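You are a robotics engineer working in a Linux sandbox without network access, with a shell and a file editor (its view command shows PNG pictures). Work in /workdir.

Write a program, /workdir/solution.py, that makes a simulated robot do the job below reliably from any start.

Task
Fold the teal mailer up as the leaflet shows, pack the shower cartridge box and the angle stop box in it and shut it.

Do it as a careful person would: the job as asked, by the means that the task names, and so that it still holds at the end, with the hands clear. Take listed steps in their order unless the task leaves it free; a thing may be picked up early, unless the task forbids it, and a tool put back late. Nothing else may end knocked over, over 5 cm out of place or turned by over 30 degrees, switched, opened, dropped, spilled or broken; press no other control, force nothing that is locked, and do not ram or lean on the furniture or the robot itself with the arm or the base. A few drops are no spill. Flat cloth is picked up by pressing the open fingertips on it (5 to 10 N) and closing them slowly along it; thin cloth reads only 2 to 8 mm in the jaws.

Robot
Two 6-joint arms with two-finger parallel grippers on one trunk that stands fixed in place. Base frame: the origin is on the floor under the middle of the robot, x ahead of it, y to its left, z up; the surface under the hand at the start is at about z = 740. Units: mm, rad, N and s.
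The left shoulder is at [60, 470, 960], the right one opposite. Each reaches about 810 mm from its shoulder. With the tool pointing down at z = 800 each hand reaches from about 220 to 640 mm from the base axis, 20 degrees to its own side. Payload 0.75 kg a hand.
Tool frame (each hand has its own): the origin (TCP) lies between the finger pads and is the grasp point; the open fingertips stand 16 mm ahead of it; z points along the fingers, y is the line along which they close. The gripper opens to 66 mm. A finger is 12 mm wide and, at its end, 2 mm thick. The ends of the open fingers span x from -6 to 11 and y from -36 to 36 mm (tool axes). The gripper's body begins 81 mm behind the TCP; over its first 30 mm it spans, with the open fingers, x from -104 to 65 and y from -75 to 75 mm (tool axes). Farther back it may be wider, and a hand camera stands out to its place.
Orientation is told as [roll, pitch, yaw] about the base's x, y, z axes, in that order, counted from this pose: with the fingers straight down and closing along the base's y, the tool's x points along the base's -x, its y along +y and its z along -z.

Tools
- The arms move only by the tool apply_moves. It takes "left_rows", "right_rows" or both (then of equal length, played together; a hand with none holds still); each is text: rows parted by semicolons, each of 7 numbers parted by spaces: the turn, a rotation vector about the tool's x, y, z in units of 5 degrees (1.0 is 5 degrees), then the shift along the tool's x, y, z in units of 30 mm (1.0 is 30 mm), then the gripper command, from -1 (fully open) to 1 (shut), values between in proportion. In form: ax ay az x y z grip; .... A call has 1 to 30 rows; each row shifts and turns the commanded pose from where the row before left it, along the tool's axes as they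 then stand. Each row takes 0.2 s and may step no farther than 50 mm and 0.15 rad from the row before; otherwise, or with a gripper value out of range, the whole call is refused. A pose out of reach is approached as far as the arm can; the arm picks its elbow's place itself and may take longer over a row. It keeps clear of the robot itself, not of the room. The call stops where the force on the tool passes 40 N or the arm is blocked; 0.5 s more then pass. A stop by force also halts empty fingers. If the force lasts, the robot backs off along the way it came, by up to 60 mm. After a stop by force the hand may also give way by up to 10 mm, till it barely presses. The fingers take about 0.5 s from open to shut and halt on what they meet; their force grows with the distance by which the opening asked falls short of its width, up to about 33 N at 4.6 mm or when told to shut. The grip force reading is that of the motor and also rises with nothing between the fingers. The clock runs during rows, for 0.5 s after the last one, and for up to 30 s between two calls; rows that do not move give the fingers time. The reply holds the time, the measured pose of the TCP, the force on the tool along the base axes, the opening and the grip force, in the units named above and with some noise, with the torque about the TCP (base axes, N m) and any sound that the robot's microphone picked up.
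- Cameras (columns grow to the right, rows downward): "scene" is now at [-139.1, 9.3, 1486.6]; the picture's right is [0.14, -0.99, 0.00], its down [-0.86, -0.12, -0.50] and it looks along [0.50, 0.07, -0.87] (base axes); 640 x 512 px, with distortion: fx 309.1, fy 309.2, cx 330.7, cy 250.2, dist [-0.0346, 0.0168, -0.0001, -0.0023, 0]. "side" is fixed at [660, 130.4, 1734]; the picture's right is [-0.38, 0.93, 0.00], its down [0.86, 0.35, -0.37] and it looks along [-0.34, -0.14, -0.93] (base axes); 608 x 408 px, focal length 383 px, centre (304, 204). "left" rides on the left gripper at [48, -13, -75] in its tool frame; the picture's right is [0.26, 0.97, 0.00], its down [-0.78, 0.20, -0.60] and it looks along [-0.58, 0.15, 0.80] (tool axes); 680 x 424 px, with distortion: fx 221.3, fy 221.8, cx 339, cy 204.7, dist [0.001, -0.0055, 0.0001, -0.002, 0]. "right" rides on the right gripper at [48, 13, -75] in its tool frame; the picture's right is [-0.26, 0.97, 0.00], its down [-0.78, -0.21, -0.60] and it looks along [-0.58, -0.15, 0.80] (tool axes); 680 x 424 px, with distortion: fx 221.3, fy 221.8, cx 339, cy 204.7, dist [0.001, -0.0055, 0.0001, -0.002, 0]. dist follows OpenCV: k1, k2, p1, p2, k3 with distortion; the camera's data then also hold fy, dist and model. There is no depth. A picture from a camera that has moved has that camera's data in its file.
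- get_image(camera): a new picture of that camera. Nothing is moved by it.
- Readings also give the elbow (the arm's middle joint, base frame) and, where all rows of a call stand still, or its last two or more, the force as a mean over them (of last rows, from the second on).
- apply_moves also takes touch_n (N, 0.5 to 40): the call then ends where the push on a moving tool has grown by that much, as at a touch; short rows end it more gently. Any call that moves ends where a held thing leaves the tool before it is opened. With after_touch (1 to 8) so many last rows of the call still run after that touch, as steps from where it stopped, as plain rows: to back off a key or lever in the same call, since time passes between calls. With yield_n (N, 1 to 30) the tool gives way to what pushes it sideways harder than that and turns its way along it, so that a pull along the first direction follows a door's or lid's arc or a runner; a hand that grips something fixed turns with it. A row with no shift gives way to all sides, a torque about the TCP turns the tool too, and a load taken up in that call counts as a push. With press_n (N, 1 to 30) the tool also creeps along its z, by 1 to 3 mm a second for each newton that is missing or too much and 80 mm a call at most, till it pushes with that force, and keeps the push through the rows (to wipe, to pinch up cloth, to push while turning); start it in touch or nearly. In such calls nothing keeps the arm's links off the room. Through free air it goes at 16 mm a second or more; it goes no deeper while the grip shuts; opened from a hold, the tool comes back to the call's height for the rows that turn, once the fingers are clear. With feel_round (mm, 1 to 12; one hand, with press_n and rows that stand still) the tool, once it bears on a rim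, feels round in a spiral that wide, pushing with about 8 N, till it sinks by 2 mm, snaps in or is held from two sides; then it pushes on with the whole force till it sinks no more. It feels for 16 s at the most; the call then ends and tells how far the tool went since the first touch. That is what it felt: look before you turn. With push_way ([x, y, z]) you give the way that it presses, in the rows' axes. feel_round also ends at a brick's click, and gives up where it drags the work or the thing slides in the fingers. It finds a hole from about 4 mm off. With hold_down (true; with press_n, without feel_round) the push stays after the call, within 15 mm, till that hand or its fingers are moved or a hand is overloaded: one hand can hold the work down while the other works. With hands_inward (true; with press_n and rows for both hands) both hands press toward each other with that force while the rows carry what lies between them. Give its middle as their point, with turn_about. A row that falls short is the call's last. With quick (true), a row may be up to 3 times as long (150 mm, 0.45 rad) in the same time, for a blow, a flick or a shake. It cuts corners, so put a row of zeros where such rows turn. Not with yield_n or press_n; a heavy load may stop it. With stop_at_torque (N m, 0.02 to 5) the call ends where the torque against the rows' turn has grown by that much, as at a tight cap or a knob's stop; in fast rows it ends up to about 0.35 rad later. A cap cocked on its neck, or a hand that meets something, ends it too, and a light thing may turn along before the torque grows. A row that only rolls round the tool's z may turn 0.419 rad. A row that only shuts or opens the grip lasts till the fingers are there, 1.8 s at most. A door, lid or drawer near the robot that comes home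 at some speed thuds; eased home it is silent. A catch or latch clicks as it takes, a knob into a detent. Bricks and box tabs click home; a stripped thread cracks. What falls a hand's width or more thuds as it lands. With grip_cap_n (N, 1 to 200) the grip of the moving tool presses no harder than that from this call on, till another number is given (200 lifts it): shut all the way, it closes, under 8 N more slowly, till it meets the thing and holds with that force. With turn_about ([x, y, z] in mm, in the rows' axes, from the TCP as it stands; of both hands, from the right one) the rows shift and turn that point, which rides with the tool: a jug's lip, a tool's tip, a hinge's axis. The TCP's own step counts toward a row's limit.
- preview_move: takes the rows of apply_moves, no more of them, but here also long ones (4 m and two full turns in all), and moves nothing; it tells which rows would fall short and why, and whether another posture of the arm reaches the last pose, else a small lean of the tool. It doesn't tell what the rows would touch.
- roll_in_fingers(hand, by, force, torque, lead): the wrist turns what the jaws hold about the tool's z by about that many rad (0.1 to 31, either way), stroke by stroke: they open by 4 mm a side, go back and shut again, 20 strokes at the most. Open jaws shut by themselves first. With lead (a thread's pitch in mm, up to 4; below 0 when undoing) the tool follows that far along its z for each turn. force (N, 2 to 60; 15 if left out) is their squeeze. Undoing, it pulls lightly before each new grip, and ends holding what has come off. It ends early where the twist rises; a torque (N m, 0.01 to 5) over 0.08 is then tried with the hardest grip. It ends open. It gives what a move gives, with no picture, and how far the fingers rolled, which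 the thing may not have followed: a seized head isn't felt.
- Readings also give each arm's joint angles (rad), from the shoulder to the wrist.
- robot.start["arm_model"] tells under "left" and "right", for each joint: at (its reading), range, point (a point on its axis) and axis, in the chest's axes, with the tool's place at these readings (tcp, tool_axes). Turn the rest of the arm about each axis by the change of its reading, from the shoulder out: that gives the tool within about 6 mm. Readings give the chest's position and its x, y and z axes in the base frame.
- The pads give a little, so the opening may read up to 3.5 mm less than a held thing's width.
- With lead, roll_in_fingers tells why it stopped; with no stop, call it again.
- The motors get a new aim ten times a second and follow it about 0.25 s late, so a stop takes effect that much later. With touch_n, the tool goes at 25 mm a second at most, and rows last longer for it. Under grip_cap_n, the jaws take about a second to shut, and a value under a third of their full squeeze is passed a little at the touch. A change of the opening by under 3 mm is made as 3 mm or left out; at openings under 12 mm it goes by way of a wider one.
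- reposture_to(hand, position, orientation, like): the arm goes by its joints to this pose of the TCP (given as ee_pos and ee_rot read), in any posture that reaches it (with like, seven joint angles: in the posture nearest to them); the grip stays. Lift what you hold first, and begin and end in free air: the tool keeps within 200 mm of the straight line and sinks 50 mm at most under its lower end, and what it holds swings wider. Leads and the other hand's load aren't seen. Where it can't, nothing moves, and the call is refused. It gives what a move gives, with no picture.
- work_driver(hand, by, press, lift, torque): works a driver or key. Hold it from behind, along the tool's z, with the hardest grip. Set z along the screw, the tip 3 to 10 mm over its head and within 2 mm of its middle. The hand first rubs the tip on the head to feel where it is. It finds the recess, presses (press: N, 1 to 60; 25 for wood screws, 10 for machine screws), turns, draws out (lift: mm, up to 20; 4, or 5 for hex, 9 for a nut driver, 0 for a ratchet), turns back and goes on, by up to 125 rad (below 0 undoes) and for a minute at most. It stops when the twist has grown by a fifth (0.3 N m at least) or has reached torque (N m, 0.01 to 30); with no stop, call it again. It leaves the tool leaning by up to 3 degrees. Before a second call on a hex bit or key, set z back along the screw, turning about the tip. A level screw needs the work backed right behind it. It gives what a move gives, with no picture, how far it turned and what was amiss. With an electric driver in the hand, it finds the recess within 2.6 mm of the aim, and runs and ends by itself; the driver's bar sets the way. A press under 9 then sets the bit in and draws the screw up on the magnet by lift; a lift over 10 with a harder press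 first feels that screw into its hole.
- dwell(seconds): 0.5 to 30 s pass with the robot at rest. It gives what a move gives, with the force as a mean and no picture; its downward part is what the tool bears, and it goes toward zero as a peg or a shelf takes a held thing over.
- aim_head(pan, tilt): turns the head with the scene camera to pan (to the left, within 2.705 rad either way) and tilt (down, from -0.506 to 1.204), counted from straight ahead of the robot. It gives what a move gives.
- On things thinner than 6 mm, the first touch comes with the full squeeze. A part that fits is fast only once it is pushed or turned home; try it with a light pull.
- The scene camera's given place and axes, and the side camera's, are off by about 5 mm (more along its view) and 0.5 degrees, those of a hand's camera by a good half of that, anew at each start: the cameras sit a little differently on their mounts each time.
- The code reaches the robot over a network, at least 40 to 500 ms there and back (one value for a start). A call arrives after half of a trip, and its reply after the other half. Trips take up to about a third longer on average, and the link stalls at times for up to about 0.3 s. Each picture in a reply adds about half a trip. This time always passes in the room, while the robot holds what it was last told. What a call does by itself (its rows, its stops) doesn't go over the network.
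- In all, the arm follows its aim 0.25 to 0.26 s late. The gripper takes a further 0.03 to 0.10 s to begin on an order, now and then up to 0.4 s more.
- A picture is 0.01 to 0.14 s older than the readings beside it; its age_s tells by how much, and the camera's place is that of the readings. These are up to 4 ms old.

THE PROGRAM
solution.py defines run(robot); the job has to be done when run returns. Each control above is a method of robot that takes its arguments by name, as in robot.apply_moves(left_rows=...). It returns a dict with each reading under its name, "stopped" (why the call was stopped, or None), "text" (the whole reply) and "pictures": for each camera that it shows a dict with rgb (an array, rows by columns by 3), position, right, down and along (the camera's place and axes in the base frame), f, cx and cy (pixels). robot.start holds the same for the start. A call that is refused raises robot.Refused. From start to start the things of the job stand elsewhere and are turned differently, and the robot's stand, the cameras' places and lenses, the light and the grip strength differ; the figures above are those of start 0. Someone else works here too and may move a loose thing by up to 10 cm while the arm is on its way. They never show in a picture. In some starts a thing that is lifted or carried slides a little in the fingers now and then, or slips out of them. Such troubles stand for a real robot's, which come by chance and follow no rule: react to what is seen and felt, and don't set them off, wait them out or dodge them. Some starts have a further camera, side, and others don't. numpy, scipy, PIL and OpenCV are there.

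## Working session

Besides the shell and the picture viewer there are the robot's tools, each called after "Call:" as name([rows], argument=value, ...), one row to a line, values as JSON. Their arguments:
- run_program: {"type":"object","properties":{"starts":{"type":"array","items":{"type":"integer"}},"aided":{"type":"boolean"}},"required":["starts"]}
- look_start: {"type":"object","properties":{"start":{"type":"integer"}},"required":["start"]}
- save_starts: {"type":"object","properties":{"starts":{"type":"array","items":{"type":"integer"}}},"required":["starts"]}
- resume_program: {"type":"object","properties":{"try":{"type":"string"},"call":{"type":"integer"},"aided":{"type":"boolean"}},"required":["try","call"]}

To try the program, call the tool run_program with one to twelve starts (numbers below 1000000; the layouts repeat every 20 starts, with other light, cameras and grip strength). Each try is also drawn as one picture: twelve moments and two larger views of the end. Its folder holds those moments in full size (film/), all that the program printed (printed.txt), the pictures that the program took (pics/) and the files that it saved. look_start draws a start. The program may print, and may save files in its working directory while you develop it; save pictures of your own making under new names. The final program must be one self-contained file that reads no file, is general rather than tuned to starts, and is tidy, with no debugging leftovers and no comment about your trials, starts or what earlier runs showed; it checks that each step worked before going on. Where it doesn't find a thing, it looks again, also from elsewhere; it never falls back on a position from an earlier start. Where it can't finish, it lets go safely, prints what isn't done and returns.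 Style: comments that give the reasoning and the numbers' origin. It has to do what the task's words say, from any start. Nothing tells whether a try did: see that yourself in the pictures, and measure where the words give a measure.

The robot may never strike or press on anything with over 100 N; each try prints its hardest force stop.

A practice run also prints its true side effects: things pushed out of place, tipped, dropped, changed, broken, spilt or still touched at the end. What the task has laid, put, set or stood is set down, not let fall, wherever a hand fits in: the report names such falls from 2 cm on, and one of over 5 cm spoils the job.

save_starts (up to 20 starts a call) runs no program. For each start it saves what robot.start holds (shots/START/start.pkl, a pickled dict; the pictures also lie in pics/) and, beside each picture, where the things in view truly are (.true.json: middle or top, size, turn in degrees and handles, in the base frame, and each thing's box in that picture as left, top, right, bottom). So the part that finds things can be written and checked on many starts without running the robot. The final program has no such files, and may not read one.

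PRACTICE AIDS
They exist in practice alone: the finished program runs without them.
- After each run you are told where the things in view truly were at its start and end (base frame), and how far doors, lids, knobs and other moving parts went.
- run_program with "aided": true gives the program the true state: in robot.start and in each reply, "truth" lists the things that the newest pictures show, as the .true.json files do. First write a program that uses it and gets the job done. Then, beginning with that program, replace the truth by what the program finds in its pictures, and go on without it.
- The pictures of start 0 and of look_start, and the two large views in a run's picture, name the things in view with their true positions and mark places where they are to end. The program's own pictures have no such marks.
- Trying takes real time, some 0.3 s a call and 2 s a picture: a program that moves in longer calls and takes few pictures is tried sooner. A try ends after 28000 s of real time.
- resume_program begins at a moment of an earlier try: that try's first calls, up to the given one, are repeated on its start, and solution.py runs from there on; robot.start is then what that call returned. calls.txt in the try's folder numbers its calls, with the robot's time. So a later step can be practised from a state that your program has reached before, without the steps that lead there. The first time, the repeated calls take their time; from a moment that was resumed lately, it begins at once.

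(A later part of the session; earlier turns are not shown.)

```bash
cd /workdir; cat dev/a_math.py dev/b_model.py dev/c_arm.py
```

```text
import cv2
import numpy as np
from scipy.spatial.transform import Rotation

EX, EY, EZ = np.eye(3)
TABLE = 740.0


class Trouble(Exception):
    """A step did not work out."""


class OutOfReach(Trouble):
    """The arm cannot take a pose, or not smoothly."""


def vec(*a):
    return np.array(a, float)


def unit(v):
    return np.asarray(v, float) / np.linalg.norm(v)


def sind(a):
    return np.sin(np.radians(a))


def cosd(a):
    return np.cos(np.radians(a))


def wrap(a, period=360):
    return (a + period / 2) % period - period / 2


def expm(v):
    return cv2.Rodrigues(np.array(v, float))[0]


def logm(R):
    return Rotation.from_matrix(R).as_rotvec()


def rot(axis, degrees):
    return expm(unit(axis) * np.radians(degrees))


def heading(degrees):
    return vec(cosd(degrees), sind(degrees), 0)


def frame(z, y):
    """Tool axes with the fingers along z, closing as nearly along y as can be."""
    z = unit(z)
    y = unit(y - z * (y @ z))
    return np.c_[np.cross(y, z), y, z]


def slant(way, dip, up):
    """Fingers along the level direction `way`, dipped by `dip` degrees, one above the other.

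    up = 1 puts the tool's +y on top, -1 its -y.
    """
    return frame(way * cosd(dip) - EZ * sind(dip), up * (way * sind(dip) + EZ * cosd(dip)))


# ------------------------------------------------------------------ the mailer's shape
# Its own axes: x along the long side, y from the front wall toward the lid, z up, the
# origin under the middle of the floor. The outline is that of the flat blank, in mm.
CARD = 3.0


def both_halves(half):
    return half + [(-x, y) for x, y in half[::-1]]


def strip(x0, x1, y):
    return [(x0, -y), (x1, -y), (x1, y), (x0, y)]


EAR = [(90, 53.2), (132, 54), (136.2, 58.5), (136.2, 84.5), (113, 98.5), (90, 100.5)]
WING = [(82, 105.5), (97, 112), (109.5, 124.7), (122.8, 148), (122.8, 181.2), (82, 195.8)]
# name: the panel it hangs on, a point of its crease, the way out from there, its outline
PANELS = {
    'floor': (None, (0, 0), (1, 0), strip(-93.3, 93.3, 51.5)),
    'front': ('floor', (0, -51.5), (0, -1), both_halves([(11, -102), (90, -102), (90, -51.5)])),
    'back': ('floor', (0, 51.5), (0, 1), both_halves([(90, 51.5), (90, 102.6)])),
    'lid': ('back', (0, 102.6), (0, 1), both_halves([(82, 102.6), (82, 202.1)])),
    'tuck': ('lid', (0, 202.1), (0, 1),
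             both_halves([(76.5, 202.1), (76.5, 224), (74.7, 234), (67, 244), (55, 247)])),
}
END = {1: ' right', -1: ' left'}
for _side, _end in END.items():
    for _name, _parent, _x, _outline in (
            ('front ear', 'front', 90, [(x, -y) for x, y in EAR]),
            ('back ear', 'back', 90, EAR),
            ('wing', 'lid', 82, WING),
            ('outer', 'floor', 93.3, strip(93.3, 144.3, 52.7)),
            ('rim', 'outer' + _end, 144.3, strip(144.3, 151.1, 48.5)),
            ('inner', 'rim' + _end, 151.1, [(151.1, -48.5), (199.8, -45.8), (199.8, 45.8), (151.1, 48.5)])):
        PANELS[_name + _end] = (_parent, (_side * _x, 0), (_side, 0), [(_side * x, y) for x, y in _outline])
INDEX = {name: i for i, name in enumerate(PANELS)}
CORNERS = [np.array([(x, y, z) for x, y in panel[3] for z in (0, CARD)]) for panel in PANELS.values()]
# CARRIED[i, j]: panel i moves when crease j turns
CARRIED = np.eye(len(PANELS), dtype=bool)
for _name, _panel in PANELS.items():
    if _panel[0]:
        CARRIED[INDEX[_name]] |= CARRIED[INDEX[_panel[0]]]


def outline_samples(spacing=4.0):
    """Panel, place and direction of points along both faces' outlines."""
    found = []
    for i, (_, _, _, outline) in enumerate(PANELS.values()):
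        outline = np.array(outline, float)
        for a, b in zip(outline, np.roll(outline, -1, 0)):
            n = max(1, int(np.linalg.norm(b - a) / spacing))
            found += [(i, *(a + (b - a) * (k + 0.5) / n), z, *unit(b - a), 0) for k in range(n) for z in (0, CARD)]
    found = np.array(found)
    # The thumb notch takes 22 mm out of the front wall's edge.
    found = found[(np.abs(found[:, 1]) > 12) | (found[:, 2] > -100)]
    return found[:, 0].astype(int), found[:, 1:4], found[:, 4:]


SAMPLES = outline_samples()


def place_panels(x, y, angles):
    """Rotation, shift, crease axis and crease point of each panel; angles[0] is the yaw."""
    R, t, axes = [rot(EZ, angles[0])], [vec(x, y, TABLE)], [EZ]
    points = [t[0]]
    for (parent, crease, out, _), angle in zip(list(PANELS.values())[1:], angles[1:]):
        j, crease, axis = INDEX[parent], vec(*crease, CARD / 2), vec(out[1], -out[0], 0)
        turn = rot(axis, angle)
        axes.append(R[j] @ axis)
        points.append(t[j] + R[j] @ crease)
        t.append(t[j] + R[j] @ (crease - turn @ crease))
        R.append(R[j] @ turn)
    return np.array(R), np.array(t), np.array(axes), np.array(points)


# ------------------------------------------------------------------ the arms
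JOINTS = [0, 1, 3, 4, 5, 6]  # the third of the seven readings belongs to no joint
# Measured on the arms: how stiff each joint's motor is (N mm/rad), and by how much (rad)
# friction keeps it short of its aim.
STIFFNESS = vec(80, 230, 220, 50, 90, 15) * 1000
STICKING = vec(0.004, 0.0115, 0.0085, 0.004, 0.0035, 0.006)
OPEN = 66.0
TIP = vec(3, 0, 16)  # middle of the shut fingertips, in tool axes
# The finger on the +y side with the jaws shut: a pyramid from the tip to the knuckle, then a post.
FINGER = np.array([(-3, 0, 16), (9, 0, 16), (-3, 2.5, 16), (9, 2.5, 16), (-21, 7, -58), (29, 6, -52),
                   (29, 20, -52), (24, 27, -60), (-21, 26, -60), (-21, 8, -81), (19, 8, -81),
                   (19, 30, -81), (-21, 30, -81)], float)


def block(xs, ys, zs):
    return np.array([(x, y, z) for x in xs for y in ys for z in zs], float)


# The gripper's body is a cross of the fingers' rail and the camera bracket, then comes the wrist.
BODY = [block((-22, 22), (-75, 75), (-120, -81)), block((-104, 65), (-25, 25), (-140, -65)),
        block((-35, 35), (-35, 35), (-230, -110))]


class Kinematics:
    def __init__(self, start, hand):
        model, chest = start['arm_model'][hand], np.array(start['chest position'], float)
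        self.at = np.array(model['at'])[JOINTS]
        self.low, self.high = np.array(model['range'])[JOINTS].T
        self.points = np.array(model['point'], float)[JOINTS] + chest
        self.axes = np.array([unit(model['axis'][j]) for j in JOINTS])
        self.tcp = np.array(model['tcp']) + chest
        self.tool = Rotation.from_matrix(np.array(model['tool_axes']).T).as_matrix()

    def forward(self, q):
        """The TCP, the tool's axes, and each joint's axis and a point on it."""
        R, t, axes, points = np.eye(3), np.zeros(3), [], []
        for axis, point, turn in zip(self.axes, self.points, q - self.at):
            axes.append(R @ axis)
            points.append(R @ point + t)
            Q = expm(axis * turn)
            t, R = t + R @ (point - Q @ point), R @ Q
        return R @ self.tcp + t, R @ self.tool, np.array(axes), np.array(points)

    def inverse(self, p, R, q):
        """Joint angles near q for a pose, and what is left (mm; turns count at the hand's length)."""
        q = np.array(q, float)
        for _ in range(60):
            now, Q, axes, points = self.forward(q)
            error = np.r_[p - now, logm(R @ Q.T) * 200]
            if np.abs(error).max() < 0.01:
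                break
            J = np.r_[np.cross(axes, now - points).T, axes.T * 200]
            step = np.linalg.solve(J.T @ J + np.eye(6) * min(100, error @ error * 0.01 + 1e-3), J.T @ error)
            q += step * min(1, 0.3 / np.abs(step).max())
        return q, np.abs(error).max()

    def posture(self, p, R):
        """The one posture used for a pose: elbow up, wrist bent downward."""
        q = self.inverse(p, R, self.at)[0]
        if q[4] < 0:
            q[3:] = q[3] + np.pi, -q[4], q[5] + np.pi
        return wrap(q, 2 * np.pi)

    def allows(self, q):
        return bool(((q > self.low + 0.06) & (q < self.high - 0.06)).all())


class Arm:
    """One arm, steered by the true pose (p, R) of a working point `tip` on the tool.

    The motors get that pose's joint angles, less the encoders' offsets that the cameras
    have shown, plus what friction will swallow, plus what it takes to press with `force`.
    """

    def __init__(self, bot, hand):
        self.bot, self.hand = bot, hand
        self.side = -1 if hand == 'left' else 1  # the arm reaches in along side * y
        self.kin = Kinematics(bot.reading, hand)
        self.offsets = np.zeros(6)
        self.tip, self.opening = TIP, OPEN
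        # Per joint: a steady lag and the friction's band, learnt from moves through the air.
        self.lag = np.c_[np.zeros(6), STICKING]
        self.lag_cov = np.tile(np.diag([0.003 ** 2, 0.002 ** 2]), (6, 1, 1))
        self.restart()

    def read_pose(self):
        r = self.bot.reading
        turn = Rotation.from_euler('xyz', r[self.hand + '_ee_rot']).as_matrix()
        return np.array(r[self.hand + '_ee_pos'], float), turn @ np.diag([-1.0, 1, -1])

    def read_joints(self, pose=None):
        near = np.array(self.bot.reading[self.hand + '_joint angles'])[JOINTS]
        return self.kin.inverse(*(pose or self.read_pose()), near)[0]

    def true_pose(self):
        return self.kin.forward(self.read_joints() + self.offsets)[:2]

    def where(self):
        p, R = self.true_pose()
        return p + R @ self.tip

    def gap(self):
        return self.bot.reading[self.hand + '_opening']

    def felt(self):
        return np.array(self.bot.reading[self.hand + '_ft_force'], float)

    def from_here(self):
        """Plan on from where the hand has got to, not from where it was sent."""
        self.q, self.p, self.R = self.read_joints(), self.where(), self.true_pose()[1]

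    def restart(self):
        """After a stop the robot takes the measured pose as its command."""
        self.from_here()
        self.sent, self.aim = self.read_pose(), self.q.copy()
        self.force, self.lean, self.give = np.zeros(3), np.zeros(6), np.zeros(6)

    def work_with(self, tip):
        self.p, self.tip = self.p + self.R @ (tip - self.tip), tip

    def command(self, p, R):
        """The rows, mostly one, that take the command to this pose within a row's limits."""
        p0, R0 = self.sent
        self.sent = p, R
        turn, grip = logm(R0.T @ R), np.clip(1 - 2 * self.opening / OPEN, -1, 1)
        n = int(max(np.linalg.norm(p - p0) / 49, np.linalg.norm(turn) / 0.147)) + 1
        rows = [np.r_[np.degrees(turn) / 5 / n, (p - p0) @ R0 @ expm(turn * i / n) / 30 / n, grip] for i in range(n)]
        return [' '.join('%.5f' % v for v in row) for row in rows]

    def solve(self, p, R, near):
        q, left = self.kin.inverse(p - R @ self.tip, R, near + self.offsets)
        if left > 0.5 or not self.kin.allows(q - self.offsets):
            raise OutOfReach(f'the {self.hand} hand cannot reach {np.round(p)}')
        return q - self.offsets

    def rows(self, way):
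        """Rows through the waypoints: dicts that may hold p, R, opening, force, step (mm a row), n (rows)."""
        before, rows = dict(self.__dict__), []
        try:
            for point in way:
                p0, R0, f0 = self.p, self.R, self.force
                p1, R1, f1 = point.get('p', p0), point.get('R', R0), point.get('force', f0)
                self.opening = point.get('opening', self.opening)
                turn = logm(R0.T @ R1)
                # A row may carry the TCP 50 mm and 0.15 rad; the rest is room for the corrections.
                n = int(np.ceil(max(point.get('n', 1), np.linalg.norm(p1 - p0) / point.get('step', 25),
                                    np.linalg.norm(p1 - p0 - (R1 - R0) @ self.tip) / 34,
                                    np.linalg.norm(turn) / 0.1) - 1e-6))
                for t in np.arange(1, n + 1) / n:
                    rows += self.step_to(p0 + (p1 - p0) * t, R0 @ expm(turn * t), f0 + (f1 - f0) * t)
                self.p, self.R, self.force = p1, R1, f1
        except OutOfReach:
            self.__dict__.update(before)
            raise
        return rows

    def step_to(self, p, R, force):
        q = self.solve(p, R, self.q)
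        if np.abs(q - self.q).max() > 0.35:
            raise OutOfReach(f'the {self.hand} wrist would whip round at {np.round(p)}')
        _, _, axes, points = self.kin.forward(q + self.offsets)
        give = np.cross(axes, p - points) @ force / STIFFNESS
        # Friction acts against the way a joint last went; it flips within a milliradian.
        self.lean = np.clip(self.lean + (q - self.q + 0.3 * (give - self.give)) / 0.001, -1, 1)
        self.lag_cov = self.lag_cov + np.diag([np.abs(q - self.q).max() * 0.006 ** 2, 0])
        self.q, self.give = q, give
        self.aim = q + self.lag[:, 0] + self.lean * self.lag[:, 1] + give
        return self.command(*self.kin.forward(self.aim)[:2])

    def learn(self, q_before):
        """Kalman step for each joint that has just slid to rest in free air."""
        q = self.read_joints()
        for j in range(6):
            if abs(q[j] - q_before[j]) > 0.003 and abs(self.lean[j]) == 1:
                h, P = vec(1, self.lean[j]), self.lag_cov[j]
                gain = P @ h / (h @ P @ h + 0.002 ** 2)
                self.lag[j] += gain * (self.aim[j] - q[j] - h @ self.lag[j])
                P -= np.outer(gain, h @ P)

    def follow(self, way, **options):
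        return self.bot.play({self: way}, **options)

    def go(self, **point):
        return self.follow([point])

    def fly(self, way, within=None):
        """Follow the way through free air; with `within`, nudge until that near its end."""
        self.bot.fly({self: way}, within)

    def swing_way(self, p, R, **point):
        """Waypoints that turn all joints evenly, which no wrist singularity can upset."""
        q0, q1 = self.q, self.solve(p, R, self.kin.posture(p - R @ self.tip, R) - self.offsets)
        n = int(np.abs(q1 - q0).max() / 0.055) + 1
        poses = [self.kin.forward(q0 + (q1 - q0) * i / n + self.offsets)[:2] for i in range(1, n + 1)]
        return [dict(point, p=tcp + Q @ self.tip, R=Q, step=40) for tcp, Q in poses]

    def fingers(self):
        """Corner points of both fingers in the base frame."""
        p, R = self.true_pose()
        return [p + ((FINGER + EY * self.gap() / 2) * vec(1, s, 1)) @ R.T for s in (1, -1)]

    def links(self):
        """Rough convex bodies of the gripper's body, the forearm and the upper arm."""
        p, R, _, points = self.kin.forward(self.read_joints() + self.offsets)
        cube = block(*[(-32, 32)] * 3)
        return [p + part @ R.T for part in BODY] + [np.r_[points[i] + cube, points[j] + cube] for i, j in ((1, 2), (2, 4))]
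```

```bash
cd /workdir; cat dev/e_bot.py dev/f_job.py
```

```text
# ------------------------------------------------------------------ the robot as a whole
class Bot:
    def __init__(self, robot):
        self.robot, self.reading = robot, robot.start
        self.arms = self.left, self.right = Arm(self, 'left'), Arm(self, 'right')
        self.sight = Sight(self)

    def arm(self, hand):
        return self.left if hand == 'left' else self.right

    def call(self, control, **arguments):
        reply = getattr(self.robot, control)(**arguments)
        if 'left_ee_pos' in reply:
            self.reading = reply
        return reply

    def picture(self, camera):
        return self.call('get_image', camera=camera)['pictures'][camera]

    def play(self, ways, **options):
        """Take each arm along its way, together. False if the robot stopped short."""
        before = {arm: dict(arm.__dict__) for arm in ways}
        try:
            rows = {arm: arm.rows(way) for arm, way in ways.items()}
        except OutOfReach:
            for arm in ways:
                arm.__dict__.update(before[arm])
            raise
        count = max(map(len, rows.values()))
        for arm in rows:
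            rows[arm] += arm.command(*arm.sent) * (count - len(rows[arm]))
        for i in range(0, count, 30):
            reply = self.call('apply_moves', **{arm.hand + '_rows': ';'.join(rows[arm][i:i + 30]) for arm in rows}, **options)
            if reply['stopped'] or 'short' in reply['text']:
                for arm in rows:
                    arm.restart()
                return False
        return True

    def fly(self, ways, within=None):
        for _ in range(4):
            before = {arm: arm.read_joints() for arm in ways}
            if not self.play({arm: [dict(way[0], force=np.zeros(3))] + way[1:] for arm, way in ways.items()}):
                raise Trouble('a hand met something on its way')
            for arm in ways:
                arm.learn(before[arm])
            ways = {arm: [{}] for arm in ways if within and np.linalg.norm(arm.where() - arm.p) > within}
            if not ways:
                break
            for arm in ways:
                arm.q = arm.read_joints()


# ------------------------------------------------------------------ the job
HUB = vec(0, 45, 0)  # the flat blank fits in a circle of 218 mm about this point of it
# Pairs of spots on small outer flaps, opposite each other.
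FAR_SPOTS = [((-182, 0), (182, 0)), ((0, 230), (0, -85)), ((-116, -76), (100, 160)), ((116, -76), (-100, 160))]
TURNING_SPOT = vec(378, -40, TABLE)  # that circle clears the leaflet and both boxes here


def spring(angle):
    """Degrees by which a crease springs back from this bend."""
    return min(angle, 10.6 + 0.36 * angle)


def strain(angle, rest):
    """A crease's moment at this angle, in N mm for each mm of its length."""
    return 1.15 * np.clip((angle - rest) / spring(overbend(rest)), 0, 1)


def overbend(rest):
    """The bend from which a crease springs back to `rest`."""
    return 16.6 + rest / 0.64


class Job(Bot):
    def park(self, *arms):
        self.fly({arm: arm.swing_way(vec(330, -arm.side * 330, 960), slant(EY * arm.side, 80, arm.side), opening=OPEN)
                  for arm in arms})

    def calibrate(self):
        """Show each hand camera the flat blank from several sides, to learn the arm's errors."""
        middle = self.sight.point(0, 45, 0)
        spot = vec(np.clip(middle[0] - 50, 310, 390), np.clip(middle[1], -70, 70), TABLE)
        for arm in self.arms:
            s, seen = arm.side, 0
            arm.work_with(TIP)
            # out to the side, forward, height, turn of the heading, dip, roll about the fingers
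            for out, ahead, height, turn, dip, roll in (
                    (90, -10, 150, 0, 85, 0), (60, 0, 80, -45, 80, -30), (60, 20, 70, 0, 55, -60),
                    (110, 0, 70, 0, 40, 0), (50, 30, 60, 20, 45, 0), (30, 10, 60, 10, 65, 50),
                    (80, 0, 70, -10, 75, 85), (60, -20, 120, 0, 70, 10)):
                R = slant(heading(s * (90 + turn)), dip, s) @ rot(EZ, s * roll)
                try:
                    arm.fly(arm.swing_way(spot + vec(ahead, -s * out, height), R))
                except OutOfReach:
                    continue
                seen += self.sight.look(arm.hand, tries=12, share=0.65)
            self.park(arm)
            if seen < 4:
                raise Trouble(f'the {arm.hand} camera does not make out the blank')

    def touch_down(self, spots, push):
        """Set shut fingertips on the card; spots gives each arm its place and tool axes."""
        for arm, (_, R) in spots.items():
            arm.work_with(TIP - EY * np.sign(R[2, 1]) * 2)
        self.fly({arm: arm.swing_way(p + 70 * EZ, R, opening=0) for arm, (p, R) in spots.items()})
        self.fly({arm: [dict(p=p + 7 * EZ)] for arm, (p, _) in spots.items()}, within=2)
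        self.play({arm: [dict(p=p, force=-2 * EZ, step=4), dict(force=-push * EZ, n=2)] for arm, (p, _) in spots.items()})

    def lift_off(self, *arms, by=60):
        self.fly({arm: [dict(n=2), dict(p=arm.p + 8 * EZ, step=4), dict(p=arm.p + by * EZ)] for arm in arms})

    def drag_blank(self, place, yaw):
        """Slide and turn the flat blank under the fingertips, which grip it better than the table does."""
        sight = self.sight
        goal = place + rot(EZ, yaw) @ HUB
        for _ in range(4):
            hub, left = sight.point(*HUB), wrap(yaw - sight.yaw())
            if abs(left) < 5 and np.linalg.norm(hub - goal) < 12:
                return
            shift = (goal if abs(left) <= 60 else TURNING_SPOT) - hub
            # One finger only shifts the blank; it takes two, far apart, to turn it.
            if np.linalg.norm(shift) > 60 or abs(left) < 5:
                turn, spots = 0, {self.left if hub[1] > goal[1] else self.right: hub + CARD * EZ}
            else:
                turn = np.clip(left, -60, 60)
                pairs = [[sight.point(*spot, CARD) for spot in pair[::way]] for pair in FAR_SPOTS for way in (1, -1)]
                spots = dict(zip(self.arms, max(pairs, key=lambda p: unit(p[0] - p[1]) @ heading(90 - turn / 2))))

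            def carried(p, t):
                return hub + shift * t + rot(EZ, turn * t) @ (p - hub)

            self.touch_down({arm: (p, slant(EY * arm.side, 60, arm.side)) for arm, p in spots.items()}, 5)
            steps = np.linspace(0, 1, 2 + int(max(np.linalg.norm(shift) / 6, abs(turn) / 2)))
            self.play({arm: [dict(p=carried(p, t), force=-5 * EZ + 3 * unit(carried(p, t + 0.01) - carried(p, t)))
                             for t in steps[1:]] for arm, p in spots.items()})
            self.say('drag', *spots)
            self.lift_off(*spots)
            sight.expect_place(carried(sight.centre(), 0.9), sight.yaw() + turn * 0.9, 12, 6)
            if not sight.look('scene', *(arm.hand for arm in spots), tries=8):
                self.park(*self.arms)
                sight.find_blank()
        raise Trouble('the blank does not follow the fingers')

    def pin(self, arm, x, y, way, dip, push, flip=1):
        self.touch_down({arm: (self.sight.point(x, y, CARD), slant(way, dip, arm.side * flip))}, push)

    def pinch(self, arm, crease, out, length, start, end, up=None, squeeze=(7, 10), press=11):
        """Fold a flap up with one hand: one fingertip pins the card, the other pad takes the flap's edge.

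        crease: a point on it; out: the level way from there to the flap; start, end: the flap's angles.
        """
        back = 6
        pin, axis = crease - out * back + CARD * EZ, np.cross(out, EZ)
        # Of the two ways round, take the one that leaves the wrist's roll nearer to its middle.
        up = up or min((1, -1), key=lambda up: abs(arm.kin.posture(pin, slant(-out, 90, up))[5]))
        along = max(length * sind(start) - 0.3, 0)

        def grasp(angle):
            x, z = back + length * cosd(angle) + 1.5 * sind(angle), length * sind(angle) - 1.5 * cosd(angle) - 1.2
            tilt = np.degrees(np.arctan2(z, x) - np.arcsin(along / np.hypot(x, z)))
            return rot(axis, tilt) @ slant(-out, 90, up), np.sqrt(x * x + z * z - along ** 2) - 0.1 * along

        def pose(R, width):
            return dict(p=pin - R[:, 1] * up * (width - span) / 2, R=R)

        R, span = grasp(start)
        arm.work_with(TIP + EY * up * span / 2)
        wide = min(span + 8, OPEN)
        over = pose(R, wide)['p']
        arm.fly(arm.swing_way(over + (25 + along) * EZ, R, opening=wide))
        arm.fly([dict(p=over + 5 * EZ)], within=1.2)
        arm.follow([dict(p=over, force=-2 * EZ, step=3), dict(force=-press * EZ, n=2)])
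        self.S['w'] = span
        arm.follow([dict(p=pin, opening=span - 11, n=5)], grip_cap_n=squeeze[0])
        o = f'pinch w{arm.gap():.1f}/{span:.1f} F{arm.felt()[2]:.0f} |'
        for i, angle in enumerate(np.linspace(start, end, 2 + int((end - start) / 11))[1:]):
            R, width = grasp(angle)
            self.S['w'] = width
            arm.follow([dict(pose(R, width), opening=width - 12, n=2)], grip_cap_n=squeeze[i > 0])
            o += f' {angle:.0f}:{self.tang(self.S["panel"]):.0f} w{arm.gap() - width:.0f} g{self.reading[arm.hand + "_finger_force"]:.0f}'
            if arm.gap() < width - 9:
                break
        self.S['w'] = 0
        # Take the weight off first: a finger that opens while it presses digs into the card.
        wide = min(arm.gap() + 12, OPEN)
        clear = pose(R, wide)['p'] + 5 * EZ
        arm.follow([dict(force=0 * EZ, opening=arm.gap(), n=2), dict(p=arm.p + 5 * EZ, n=2), dict(p=clear, opening=wide, n=2)])
        arm.fly([dict(p=arm.p + 55 * EZ)])
        self.say(o)

    def sweep(self, arm, holder, way):
        """Play a way with forces, the holder bracing against their level part."""
        down = holder.force[2] * EZ
        if not self.play({arm: [dict(point, n=1, step=50) for point in way],
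                          holder: [dict(force=down - 0.4 * point['force'] * vec(1, 1, 0)) for point in way]}):
            holder.go(force=down, n=2)

    def hold_front(self, arm, x, lean=10):
        """Grip the upright front wall by its faces; returns the grip's place and axes."""
        sight = self.sight
        p = sight.posed('front', vec(x, -80, CARD / 2), {})[0]
        Q = sight.posed('front', EZ, {'front': max(sight.angle('front'), 80)})[1]
        down = rot(Q[:, 2], lean * arm.side) @ Q[:, 1]
        R = min((frame(down, Q[:, 2] * s) for s in (1, -1)), key=lambda R: abs(arm.kin.posture(p, R)[5]))
        arm.work_with(TIP)
        arm.fly(arm.swing_way(p - 55 * down, R, opening=30))
        arm.fly([dict(p=p)], within=2)
        arm.follow([dict(opening=0, n=4)], grip_cap_n=200)
        return p, R

    def start_back(self, arm, holder, top=60):
        """The back wall has no free edge, so it is pinned flat and the floor is swung up from it."""
        sight, side = self.sight, arm.side
        X, Y, _ = sight.axes()
        self.pin(holder, -side * 35, 62, rot(EZ, -30 * side) @ X * side, 50, 12)
        p, R = self.hold_front(arm, side * 40)
        crease = sight.point(0, 51.5, CARD / 2)

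        def swung(angle):
            Q = rot(X, -angle)
            return dict(p=crease + Q @ (p - crease), R=rot(X, -0.8 * angle) @ R,
                        force=Q @ EZ * strain(angle, 0) * 180 / 103)

        arm.follow([swung(angle) for angle in np.linspace(0, top, 13)[1:]])
        self.say('swung', arm, holder)
        rest = top - spring(top)
        arm.follow([dict(swung(angle), force=0 * EZ) for angle in np.linspace(top, rest, 6)[1:]])
        holder.fly([dict(n=2), dict(p=holder.p + 8 * EZ, step=4), dict(p=holder.p + 110 * EZ - side * 110 * X)])
        arm.fly([dict(swung(angle), force=0 * EZ) for angle in np.linspace(rest, 0, 6)[1:]])
        arm.fly([dict(opening=30, n=3), dict(p=p - 60 * R[:, 2])])
        sight.expect('back', rest, 5)
        self.say('back started')

    def push_back(self, arm, holder, top, hold=30):
        """Take the lid between the open fingers, from the side, and carry it over until the back wall is at `top`."""
        sight, side = self.sight, arm.side
        X, Y, _ = sight.axes()
        rest = sight.angle('back')
        self.pin(holder, -side * 114, -12, side * X, 41, 15)
        along = slant(rot(EZ, -5 * side) @ X * -side, 16, side)[:, 2]

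        def touch(angle, bent, clear=0):
            # The finger slides toward the crease as it goes, so that its friction holds the floor down.
            reach = np.interp(angle, (25, 135), (176, 140))
            p, Q = sight.posed('lid', vec(side * 68, reach, -clear), {'back': angle, 'lid': sight.angle('lid') + 9 * bent})
            roll = np.interp(angle, (25, 135), (35, 86))  # as far as the wrist's range allows
            return dict(p=p, R=frame(along, side * rot(X, roll) @ EZ), force=Q[:, 2] * 2 * bent)

        arm.work_with(TIP - EY * side * OPEN / 2)
        first = touch(rest, 0, 18)
        arm.fly(arm.swing_way(first['p'] + side * 80 * X + 60 * EZ, first['R'], opening=OPEN))
        arm.fly([dict(p=first['p'] + side * 75 * X), dict(p=first['p'])])
        for part in np.array_split(np.linspace(rest, top, 27), 3):
            self.sweep(arm, holder, [touch(angle, strain(angle, rest) / 1.15) for angle in part])
            self.say('push %.0f' % part[-1], arm, holder)
        for _ in range(hold // 30):
            self.call('dwell', seconds=30)
            self.say('held', arm)
        rest = top - spring(top)
        self.sweep(arm, holder, [touch(angle, strain(angle, rest) / 1.15) for angle in np.linspace(top, rest - 12, 14)])
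        self.say('back', arm, holder)
        self.fly({arm: [dict(p=arm.p + side * 90 * X)],
                  holder: [dict(n=2), dict(p=holder.p + 8 * EZ, step=4), dict(p=holder.p + 70 * EZ - side * 100 * X)]})
        sight.expect('back', rest, 5)
        self.say('back')

    def push_front(self, arm, holder, top, hold=30):
        sight, side = self.sight, arm.side
        X, Y, _ = sight.axes()
        rest = sight.angle('front')
        self.pin(holder, -side * 50, 20, side * X, 45, 11)

        def touch(angle):
            edge, Q = sight.posed('front', vec(side * 35, -102, 0), {'front': angle})
            slope = max(angle, 84)
            steep = np.interp(angle, (30, 60), (0.8, 0.3))
            return dict(p=edge - 9 * (EZ * sind(slope) - Y * cosd(slope)),
                        force=(Q[:, 2] + steep * Q[:, 1]) * strain(angle, rest) * 180 / 45)

        R = frame(-EZ, Y * side)
        R = min((R, R @ rot(EZ, 180)), key=lambda R: -R[:, 0] @ X * side)
        arm.work_with(TIP - EY * 20 * np.sign(R[:, 1] @ Y))
        first = touch(rest)['p'] - 8 * Y
        arm.fly(arm.swing_way(first + 60 * EZ, R, opening=40))
        arm.fly([dict(p=first)], within=2)
        for part in np.array_split(np.linspace(rest, top, 24), 3):
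            self.sweep(arm, holder, [touch(angle) for angle in part])
            self.say('push %.0f' % part[-1], arm, holder)
        for _ in range(hold // 30):
            self.call('dwell', seconds=30)
            self.say('held', arm)
        rest = top - spring(top)
        self.sweep(arm, holder, [dict(touch(angle), force=0 * EZ) for angle in np.linspace(top, rest - 10, 9)])
        self.lift_off(arm, holder, by=70)
        sight.expect('front', rest, 5)
        self.say('front')

    def unpin(self, holder):
        back = -holder.R[:, 2]
        return [dict(n=2), dict(p=holder.p + 8 * back, step=4), dict(p=holder.p + 110 * back)]

    def push_ears(self, arm, holder, top=150, hold=20):
        """Fold one side's ears in with the open fingers side by side; in the end they wedge both ears at once."""
        sight, side = self.sight, arm.side
        X, Y, _ = sight.axes()
        self.pin(holder, -side * 114, -5, side * X, 41, 15)
        R = frame(slant(-side * X, 36, 1)[:, 2], Y * side)
        R = min((R, R @ rot(EZ, 180)), key=lambda R: R[2, 0])
        arm.work_with(TIP)

        def touch(wall, angle):
            way, ear = (1 if wall == 'back' else -1), wall + ' ear' + END[side]
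            # Sliding down the ear, the finger's friction holds the floor on the table.
            height = np.interp(angle, (0, top), (29, 17))
            p, Q = sight.posed(ear, vec(side * 124, way * (51.5 + height), 0), {ear: angle})
            x, y, z = sight.axes() @ (p - Q[:, 2] * np.interp(angle, (90, 150), (0, 2.5)) - sight.centre())
            opening = min(2 * way * y, OPEN)
            return dict(p=sight.point(x, y - way * opening / 2, z), opening=opening, force=-1.5 * side * X * (angle > 45))

        for wall, last in (('back', 125), ('front', top)):
            first = touch(wall, -16)
            clear = first['p'] + side * 45 * X
            arm.fly(arm.swing_way(clear + 50 * EZ, R, opening=OPEN) if wall == 'back' else [dict(p=arm.p + side * 45 * X, opening=OPEN)])
            arm.fly([dict(p=clear), dict(p=first['p'])], within=3)
            for part in np.array_split(np.linspace(-10, last, 27), 3):
                self.sweep(arm, holder, [touch(wall, angle) for angle in part])
                self.say('ear %.0f' % part[-1], arm, holder)
            if wall == 'front':
                self.call('dwell', seconds=hold)
                self.say('held', arm)
            self.sweep(arm, holder, [dict(touch(wall, angle), force=0 * EZ) for angle in np.linspace(last, 45, 10)])
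            self.say('ear', arm)
        self.fly({arm: [dict(p=arm.p + side * 30 * X + 20 * EZ), dict(p=arm.p + side * 60 * X + 80 * EZ)], holder: self.unpin(holder)})
        for wall in ('front', 'back'):
            sight.expect(wall + ' ear' + END[side], 90, 8)

    def side_edge(self, side, angles, y=0):
        """The side flap's free edge at these angles of its three creases."""
        return self.sight.posed('inner' + END[side], vec(side * 199.8, y, 0),
                                {name + END[side]: angle for name, angle in zip(('outer', 'rim', 'inner'), angles)})

    def raise_side(self, arm, holder):
        """Run the lower of the open fingers under the side flap and lift it upright."""
        sight, side = self.sight, arm.side
        X = sight.axes()[0] * side
        rests = vec(*(sight.angle(name + END[side]) for name in ('outer', 'rim', 'inner')))
        dip = 30

        def touch(outer, bent, depth=20):
            angles = vec(outer, *(rests[1:] + 8 * bent))
            edge, Q = self.side_edge(side, angles, -10)
            slope = max(angles.sum(), dip - 6)
            p = edge - depth * (X * cosd(slope) + EZ * sind(slope))
            return dict(p=np.r_[p[:2], max(p[2], TABLE + 2)], force=Q[:, 2] * 1.3 * bent)

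        arm.work_with(TIP - EY * side * OPEN / 2)
        first = touch(rests[0], 0)['p']
        first[2] = max(first[2] - 8, TABLE + 2)
        arm.fly(arm.swing_way(first + 35 * X + 50 * EZ, slant(-X, dip, side), opening=OPEN))
        arm.fly([dict(p=first + 35 * X + 4 * EZ)], within=1.5)
        arm.follow([dict(p=first + 30 * X, force=-1.5 * EZ), dict(p=first, step=4)])
        self.say('under', arm)
        for part in np.array_split(np.linspace(rests[0], 97, 24), 3):
            self.sweep(arm, holder, [touch(angle, strain(angle, rests[0]) / 1.15) for angle in part])
            self.say('side %.0f' % part[-1], arm, holder)
        self.call('dwell', seconds=10)
        self.sweep(arm, holder, [touch(angle, 0) for angle in np.linspace(90, 35, 10)])
        arm.fly([dict(p=arm.p + 45 * X), dict(p=arm.p + 55 * X + 70 * EZ)])
        sight.expect('outer' + END[side], 50, 6)
        self.say('side')

    def roll_side(self, arm, holder):
        """One finger rolls the inner wall over; the other then closes on the outer wall from outside."""
        sight, side = self.sight, arm.side
        X = sight.axes()[0] * side
        rests = vec(*(sight.angle(name + END[side]) for name in ('outer', 'rim', 'inner')))

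        def touch(angles, clear=0):
            total = sum(angles)
            dip, depth = np.interp(total, (70, 130, 180, 235), (78, 70, 70, 96)), np.interp(total, (110, 160, 220, 270), (16, 20, 19, 22))
            edge, Q = self.side_edge(side, angles, -23)
            slope = max(total, dip + 17)
            tip = edge - depth * (X * cosd(slope) + EZ * sind(slope)) + clear * X
            R = slant(-X, dip, -side)
            outward = side * R[:, 1]
            thick = np.interp(total, (150, 210), (2, 0))
            opening = min((95 - (tip - sight.centre()) @ X) / sind(dip), OPEN) if total > 175 else OPEN
            return dict(p=tip + outward * (opening / 2 + thick), R=R, opening=opening,
                        force=Q[:, 2] * np.interp(total, (rests.sum(), 120, 180, 230), (0, 2, 2.5, 0)))

        arm.work_with(TIP)
        first = touch(rests, 14)
        arm.fly(arm.swing_way(first['p'] + 50 * EZ, first['R'], opening=OPEN))
        arm.fly([dict(p=first['p'])], within=2)
        stages = [rests, (90, rests[1] + 10, rests[2] + 10), (90, 90, max(rests[2] + 12, 25)), (90, 92, 58)]
        for a, b in zip(stages, stages[1:]):
            for part in np.array_split(np.linspace(a, b, 13)[1:], 2):
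                self.sweep(arm, holder, [touch(angles) for angles in part])
                self.say('roll %s' % part[-1], arm, holder)
        shut = sight.point(side * 89, -23, 28)
        arm.follow([dict(p=shut + X * -4, opening=0, force=0 * EZ, n=4)], grip_cap_n=14)
        self.say('shut', arm)
        for dip in (91, 86, 82):
            arm.follow([dict(p=shut - X * (dip - 82) / 4, R=slant(-X, dip, -side), n=3)])
            self.say('tilt', arm)
        arm.follow([dict(R=slant(-X, 91, -side), n=3)], grip_cap_n=8)
        self.say('level', arm)
        for down in (2, 5, 9):
            arm.follow([dict(p=shut - down * EZ, force=-min(4 * down, 12) * EZ, n=3)])
            self.say('seat', arm)
        arm.follow([dict(force=0 * EZ, n=2)], grip_cap_n=30)
        self.say('hard', arm)
        arm.follow([dict(opening=50, n=3)])
        self.say('open', arm)
        self.lift_off(arm, by=70)
        holder.fly(self.unpin(holder))
        for name in ('outer', 'rim', 'inner'):
            sight.expect(name + END[side], 90, 3)

    def hold_ears(self, arm):
        """Press the two ears of the arm's own side down, which draws the front and back walls upright."""
        sight, side = self.sight, arm.side
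        X, Y, _ = sight.axes()
        R = frame(slant(-side * X, 25, 1)[:, 2], Y * side)
        R = min((R, R @ rot(EZ, 180)), key=lambda R: R[2, 0])
        arm.work_with(vec(19.5, 0, -20))  # the fingers' underside, 36 mm from their tips

        def touch(t):
            a, b = (sight.posed(wall + ' ear' + END[side], vec(side * 113, way * 98.5, CARD / 2),
                                {wall: sight.angle(wall) * (1 - t) + 92 * t})[0] for wall, way in (('back', 1), ('front', -1)))
            return dict(p=(a + b) / 2, opening=min((a - b) @ Y - 19, OPEN), force=-10 * EZ)

        first = touch(0)
        arm.fly(arm.swing_way(first['p'] + 50 * EZ, R, opening=first['opening']))
        arm.fly([dict(p=first['p'] + 6 * EZ)], within=1.5)
        arm.follow([dict(first, n=4)])
        self.say('on ears', arm)
        for t in (0.25, 0.5, 0.75, 1):
            arm.follow([dict(touch(t), n=2)])
            self.say('ears held', arm)
```

```bash
cd /workdir; cat dev/z_debug.py; cat dev/x15.py; cat dev/x16.py; cat dev/x14.py; cat tools.py; cat dry.py
```

```text
# ================= development only
import pickle, base64
np.set_printoptions(precision=1, suppress=True, linewidth=200)
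TN={'front wall':'front','back wall':'back','lid':'lid','tuck flap':'tuck'}
for _e in ('left','right'):
    TN.update({f'{_e} front ear':f'front ear {_e}',f'{_e} back ear':f'back ear {_e}',f'{_e} lid wing':f'wing {_e}',f'{_e} outer wall':f'outer {_e}',f'{_e} wall top':f'rim {_e}',f'{_e} inner wall':f'inner {_e}'})
def short(n): return ''.join(w[0] for w in n.split()) if ' ' in n else n
class DevBot(Job):
    def __init__(s,robot):
        s.n=0;s.T={};s.last={};s.S={};s.mark=None
        if 'SNAP' in globals():
            d=pickle.loads(base64.b64decode(SNAP));s.robot=robot
            s.__dict__.update(d['bot']);s.arms=s.left,s.right=Arm.__new__(Arm),Arm.__new__(Arm);s.sight=Sight.__new__(Sight)
            for o,v in zip((*s.arms,s.sight),d['parts']): o.__dict__.update(v);o.bot=s
            for a in s.arms: k=Kinematics.__new__(Kinematics);k.__dict__.update(a.kin);a.kin=k
        else: super().__init__(robot)
        s.upd(robot.start)
    def snap(s):
        bot={k:v for k,v in s.__dict__.items() if k not in('robot','arms','left','right','sight')}
        bot['reading']={k:v for k,v in s.reading.items() if k not in('pictures','truth','arm_model')}
        parts=[{k:(v.__dict__ if k=='kin' else v) for k,v in o.__dict__.items() if k!='bot'} for o in (*s.arms,s.sight)]
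        with open('state.pkl','ab') as f: pickle.dump(dict(n=s.n,bot=bot,parts=parts),f)
    def upd(s,r):
        for t in r.get('truth') or []: s.T[t['name']]=dict(t,n=s.n)
    def call(s,control,**k):
        s.n+=1;r=super().call(control,**k);s.upd(r)
        if r.get('stopped') or 'short' in r.get('text','') or s.extra(r): print('!!',s.n,control,r.get('stopped') or '',s.extra(r)[:300])
        return r
    def picture(s,camera):
        s.snap();pic=super().picture(camera)
        if 'DRY' not in globals():
            with open('v%03d_%s.pkl'%(s.n,camera),'wb') as f: pickle.dump(dict(pic,rgb=cv2.imencode('.png',np.ascontiguousarray(pic['rgb']))[1]),f)
        return pic
    def play(s,ways,**k):
        if 'DRY' in globals(): s.robot.bot=s
        return super().play(ways,**k)
    def extra(s,r):
        std=('time_s','left_','right_','chest','head pan','right joints','left joints','stopped in','stops so far')
        return ' | '.join(l for l in r.get('text','').split('\n') if l.strip() and not l.startswith(std)) if 'left_ee_pos' in r else ''
    def tang(s,name): return s.truth().get(name,0)
    def truth(s): return {TN[k[12:]]:t['now'] for k,t in s.T.items() if k[12:] in TN}
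    def tr(s,full=False):
        cur={short(k):round(v) for k,v in s.truth().items()};m=s.T.get('teal mailer');o=[]
        if m: cur['M']=(*m['centre'],m['yaw'],m['tilt'])
        for k,v in cur.items():
            if (full and v!=0) or s.last.get(k,0)!=v: o.append(f'{k}={v:.0f}' if k!='M' else 'M=(%.0f %.0f %.0f y%.0f t%.0f)'%v)
        s.last=cur;return ' '.join(o)
    def say(s,tag,*arms):
        Q=s.sight.axes();o=f'#{s.n} {tag}'
        for a in arms:
            p=a.where();o+=f" {a.hand[0]}{Q@(p-s.sight.centre())} e{Q@(p-a.p)} F{np.round(Q@a.felt()).astype(int)}"+(' w%.1f'%a.gap() if 1<a.gap()<64 else '')
        print(o,s.tr());s.snap()
    def debug_fit(s,views,x,hits,share):
        m=s.T.get('teal mailer');t=s.truth();o=''
        if m: o='d(%.1f %.1f %.1f)'%(x[30]-m['centre'][0],x[31]-m['centre'][1],wrap(x[32]-m['yaw']))
        o+=''.join(f' {short(k)}={x[32+INDEX[k]]:.0f}/{v:.0f}' for k,v in t.items() if abs(x[32+INDEX[k]]-v)>2.5)
        if s.S.get('verbose',1) or share<.6: print(f"   see#{s.n} {''.join(v.camera[0] for v in views)} {hits} {share:.2f} {o}")
        for v in views:
            off,J,uv,_=s.sight.match(v,x,3);im=v.rgb.copy();im[v.usable<.5]//=2
            for p,e in zip(uv,off): cv2.circle(im,tuple(np.round(p).astype(int)),0 if v.camera=='scene' else 1,(255,255,0) if abs(e)<1.5 else (255,0,0),-1)
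            cv2.imwrite('o%03d_%s.jpg'%(s.n,v.camera),im[::-1,::-1,::-1] if v.camera!='scene' else im[...,::-1])
    def adopt(s,spread=.5):
        for k,v in s.truth().items(): s.sight.expect(k,v,spread)
        m=s.T['teal mailer'];s.sight.expect_place(m['centre'],m['yaw'],spread,spread)
    def sync(s,tol=14,**want):
        want={k.replace('_',' '):v for k,v in want.items()}
        if 'DRY' in globals():
            for k,v in want.items(): s.sight.expect(k,v,1)
            return
        s.snap();s.call('get_image',camera='scene');s.adopt();s.say('sync')
        if s.T['teal mailer']['tilt']>4 or any(abs(s.tang(k)-v)>tol for k,v in want.items()): raise Trouble('off %s'%want)
def run(robot):
    b=DevBot(robot)
    try: main(b)
    except Trouble as e: print('TROUBLE',e)
    finally: b.snap();print('END',b.n,b.tr(True))
def main(b):
    S=b.sight;L,R=b.arms
    b.S['verbose']=0
    for A,H in ((R,L),):
        s=A.side;e=END[s];b.S['panel']='inner'+e
        b.roll_side(A,H);b.sync(**{'outer'+e:90,'rim'+e:90,'inner'+e:90})
    b.park(L,R);b.sync()
def main(b):
    S=b.sight;L,R=b.arms
    b.S['verbose']=0
    for top,hold in ((112,28),(150,0),(150,20)):
        b.adopt();b.push_front(R,L,top,hold)
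        b.call('dwell',seconds=5);b.call('get_image',camera='scene');print(b.tr())
        if b.T['teal mailer']['tilt']>3: break
def main(b):
    S=b.sight;L,R=b.arms
    b.S['verbose']=0
    D='DRY' in globals()
    b.S['panel']='front'
    for end,dry,sq in ((80,30,(9,12)),(108,45,(12,16)),(120,60,(14,20)),(128,70,(14,25))):
        b.adopt();X,Y,Z=S.axes()
        b.pinch(R,S.point(76,-51.5,0),-Y,50.5,b.tang('front') if not D else dry,end,sq,back=4 if end>100 else 6)
    b.say('end')
import json,glob,pickle,numpy as np
def truth(s):
    out={}
    for f in glob.glob(f'/workdir/shots/{s}/pics/*.true.json'):
        for t in json.load(open(f))['things']: out[t['name']]=t
    return out
import cv2
def start(s): return pickle.load(open(f'/workdir/shots/{s}/start.pkl','rb'))
def ray(c,uv):
    uv=np.array(uv,float).reshape(-1,1,2)
    K=np.array([[c['f'],0,c['cx']],[0,c.get('fy',c['f']),c['cy']],[0,0,1]])
    n=cv2.undistortPoints(uv,K,np.array(c.get('dist',[0]*5),float)).reshape(-1,2)
    d=n[:,:1]*np.array(c['right'])+n[:,1:]*np.array(c['down'])+np.array(c['along'])
    return d/np.linalg.norm(d,axis=1,keepdims=True)
def onz(c,uv,z=740):
    d=ray(c,uv); p=np.array(c['position'])
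    return p+d*((z-p[2])/d[:,2:])
def proj(c,P):
    P=np.array(P,float).reshape(-1,3)-np.array(c['position'])
    Q=np.c_[P@np.array(c['right']),P@np.array(c['down']),P@np.array(c['along'])]
    K=np.array([[c['f'],0,c['cx']],[0,c.get('fy',c['f']),c['cy']],[0,0,1]])
    return cv2.projectPoints(Q,np.zeros(3),np.zeros(3),K,np.array(c.get('dist',[0]*5),float))[0].reshape(-1,2)
def tri(cs,uvs):
    A=np.zeros((3,3));b=np.zeros(3)
    for c,uv in zip(cs,uvs):
        d=ray(c,uv)[0];M=np.eye(3)-np.outer(d,d);A+=M;b+=M@np.array(c['position'])
    return np.linalg.solve(A,b)
def top(c,rgb=None,z=742,x=(100,850),y=(-550,550),s=1.0):
    rgb=c['rgb'] if rgb is None else rgb
    X,Y=np.meshgrid(np.arange(x[1],x[0],-s),np.arange(y[1],y[0],-s),indexing='ij')
    uv=proj(c,np.c_[X.ravel(),Y.ravel(),np.full(X.size,z)]).reshape(X.shape+(2,)).astype(np.float32)
    return cv2.remap(rgb,uv[...,0],uv[...,1],cv2.INTER_CUBIC)
def snaps(run):
    f=open(glob.glob(f'/workdir/runs/{run}*/state.pkl')[0],'rb');o={}
    while True:
        try: d=pickle.load(f)
        except EOFError: return o
        o[d['n']]=d
def scat(panels,cols,w=330,h=200,fn='/workdir/pics/s.png'):
    rows=(len(panels)+cols-1)//cols;im=np.full((rows*h,cols*w,3),255,np.uint8)
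    for k,(t,x,y) in enumerate(panels):
        x,y=np.array(x,float),np.array(y,float);ox,oy=(k%cols)*w,(k//cols)*h
        x0,x1,y0,y1=x.min(),x.max()+1e-9,y.min(),y.max()+1e-9
        f=lambda a,b:(int(ox+10+(a-x0)/(x1-x0)*(w-20)),int(oy+h-10-(b-y0)/(y1-y0)*(h-35)))
        cv2.rectangle(im,f(x0,y0),f(x1,y1),(180,180,180))
        if x0<0<x1: cv2.line(im,f(0,y0),f(0,y1),(180,180,180))
        if y0<0<y1: cv2.line(im,f(x0,0),f(x1,0),(180,180,180))
        for a,b in zip(x,y): cv2.circle(im,f(a,b),2,(200,0,0),-1)
        cv2.putText(im,f'{t} x{x0:.3g}..{x1:.3g} y{y0:.3g}..{y1:.3g}',(ox+5,oy+15),0,.38,(0,0,0))
    cv2.imwrite(fn,im)
from PIL import Image
def load(fn):
    fn=fn.replace('.png','').replace('.json','')
    c=json.load(open(fn+'.json'));c['rgb']=np.array(Image.open(fn+'.png').convert('RGB'));return c
"""dry.py START [-v]: runs solution.py on an ideal robot; reports reach and clearances"""
import sys,os,io,contextlib,traceback,base64
sys.path.insert(0,'/workdir')
from tools import *
os.makedirs('/tmp/dry',exist_ok=True);os.chdir('/workdir')
sn=int(sys.argv[1]);st=start(sn);st['truth']=list(truth(sn).values())
G={'DRY':True};exec(compile(open('solution.py').read(),'solution.py','exec'),G);os.chdir('/tmp/dry')
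if os.path.exists('state.pkl'): os.remove('state.pkl')
from scipy.spatial.transform import Rotation as Rot
R0=np.diag([-1.,1,-1])
def hull(w):
    o=[]
    for s in(-1,1):
        for z,r in((12,3),(2,5),(-12,8),(-28,11),(-46,14),(-66,16)): o.append((3,s*(w/2+r),z,r))
    for y in(-57,-28,0,28,57): o.append((0,y,-98,20))
    o+=[(-45,0,-112,22),(-80,0,-112,26),(35,0,-88,14),(48,0,-80,18),(0,0,-130,32),(0,0,-165,30),(0,0,-200,34)]
    return np.array(o,float)
def paneldist(c,R,t,poly):
    q=(c-t)@R;P=np.array(poly,np.float32)
    d=np.array([-cv2.pointPolygonTest(P,(float(a),float(b)),True) for a,b in q[:,:2]]).clip(0)
    return np.hypot(d,(np.abs(q[:,2]-1.5)-1.5).clip(0))
def update(self,views,**k): return True
def find(self):
    m=self.bot.T['teal mailer'];self.expect_place(m['centre'],m['yaw'],1,1);return True
G['Sight'].update=update;G['Sight'].find_blank=find;G['Sight'].view=lambda s,c:s.bot.picture(c)
class Mock:
    class Refused(Exception): pass
    def __init__(s):
        s.start=st;s.r={k:v for k,v in st.items() if k not in('pictures','truth')};s.a={};s.n=0;d=None
        if 'SNAP' in G:
            d=pickle.loads(base64.b64decode(G['SNAP']));s.r=dict(d['bot']['reading']);s.start=s.r;s.n=d['n']
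        for i,h in enumerate(('left','right')):
            s.a[h]=dict(p=np.array(s.r[h+'_ee_pos']),R=Rot.from_euler('xyz',s.r[h+'_ee_rot']).as_matrix()@R0,w=s.r[h+'_opening'],k=G['Kinematics'](st,h),q=np.array(s.r[h+'_joint angles'])[G['JOINTS']])
            if d: s.a[h].update(p=d['parts'][i]['sent'][0],R=d['parts'][i]['sent'][1])
            s.a[h]['qm']=s.a[h]['q'].copy()
    def apply_moves(s,**k):
        s.n+=1
        rows={h:[list(map(float,r.split())) for r in k[h+'_rows'].split(';')] for h in s.a if h+'_rows' in k}
        n=len(next(iter(rows.values())));worst={};PR,Pt,_,_=s.bot.sight.panels()
        flying=any(f.name=='fly' for f in traceback.extract_stack()) and not s.bot.S.get('held')
        def note(k,v): worst[k]=min(worst.get(k,1e9),v)
        for i in range(n):
            C={}
            for h,a in s.a.items():
                arm=s.bot.arm(h)
                if h in rows:
                    r=np.array(rows[h][i])
                    if np.linalg.norm(r[:3])*np.radians(5)>.15 or np.linalg.norm(r[3:6])*30>50: print('REFUSED',s.n,r,file=sys.stderr)
                    a['p']=a['p']+a['R']@r[3:6]*30;a['R']=a['R']@G['expm'](np.radians(r[:3]*5));a['w']=max(33*(1-r[6]),s.bot.S.get('w',0))
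                    q,e=a['k'].inverse(a['p'],a['R'],a['q'])
                    a['q']=q;q=q-arm.lag[:,0];a['qm']=np.clip(a['qm'],q-arm.lag[:,1],q+arm.lag[:,1])
                    if i==n-1 and arm.force.any(): a['qm']=arm.q.copy()
                a['m']=a['k'].forward(a['qm'])[:2]
                p,R,_,pt=a['k'].forward(a['qm']+arm.offsets);H=hull(a['w'])
                low=min((p+R@[0,y*a['w']/2,16])[2] for y in(-1,1));p=p+[0,0,max(0,740-low)]
                c=p+H[:,:3]@R.T
                link=np.array([pt[2]+(pt[4]-pt[2])*t for t in np.linspace(0,.9,7)])
                C[h]=(np.r_[c,link],np.r_[H[:,3],[35]*7])
                if h in rows:
                    c,r=C[h];big=r>15
                    note(h+' table',(c[big,2]-r[big]-740).min()+6)
                    note(h+' deck',(np.hypot(np.maximum(c[:,0]-172,0),np.maximum(c[:,2]-835,0))-r).min())
                    note(h+' leaflet',(600+np.maximum(c[:,2]-740,0)*.3-c[:,0]-r).min())
                    note(h+' wrist',abs(np.degrees(a['q'][4])))
                    for nm,Q,t in zip(G['PANELS'],PR,Pt): note(h+' '+nm,(paneldist(c[big],Q,t,G['PANELS'][nm][3])-r[big]).min()+6)
                    if flying:
                        for nm,Q,t in zip(G['PANELS'],PR,Pt): note(h+' finger in flight '+nm,(paneldist(c[~big],Q,t,G['PANELS'][nm][3])-r[~big]).min()+13)
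            note('hands',(np.linalg.norm(C['left'][0][:,None]-C['right'][0],axis=2)-C['left'][1][:,None]-C['right'][1]).min())
        bad={k:int(v) for k,v in worst.items() if v<12}
        if bad: print('   ** CLOSE',s.n,[f.name+':%d'%f.lineno for f in traceback.extract_stack() if f.filename=='solution.py' and f.name not in('run','call','play','fly','follow','go')][-2:],bad,file=sys.stderr)
        s.r=dict(s.r,text='',stopped=None)
        for h,a in s.a.items():
            q=np.zeros(7);q[G['JOINTS']]=a['qm']
            s.r.update({h+'_ee_pos':a['m'][0],h+'_ee_rot':Rot.from_matrix(a['m'][1]@R0).as_euler('xyz'),h+'_opening':a['w'],h+'_joint angles':q})
        return s.r
    def dwell(s,**k): s.n+=1;return s.r
    def aim_head(s,**k): s.n+=1;return s.r
    def get_image(s,camera): s.n+=1;return dict(pictures={camera:st['pictures'].get(camera)})
out=io.StringIO()
try:
    with contextlib.redirect_stdout(out if '-v' not in sys.argv else sys.stdout): G['run'](Mock())
    print('dry ok',[l for l in out.getvalue().split('\n') if l.startswith(('TROUBLE','END'))])
except Exception: print(out.getvalue()[-400:]);print(traceback.format_exc()[-900:])
```

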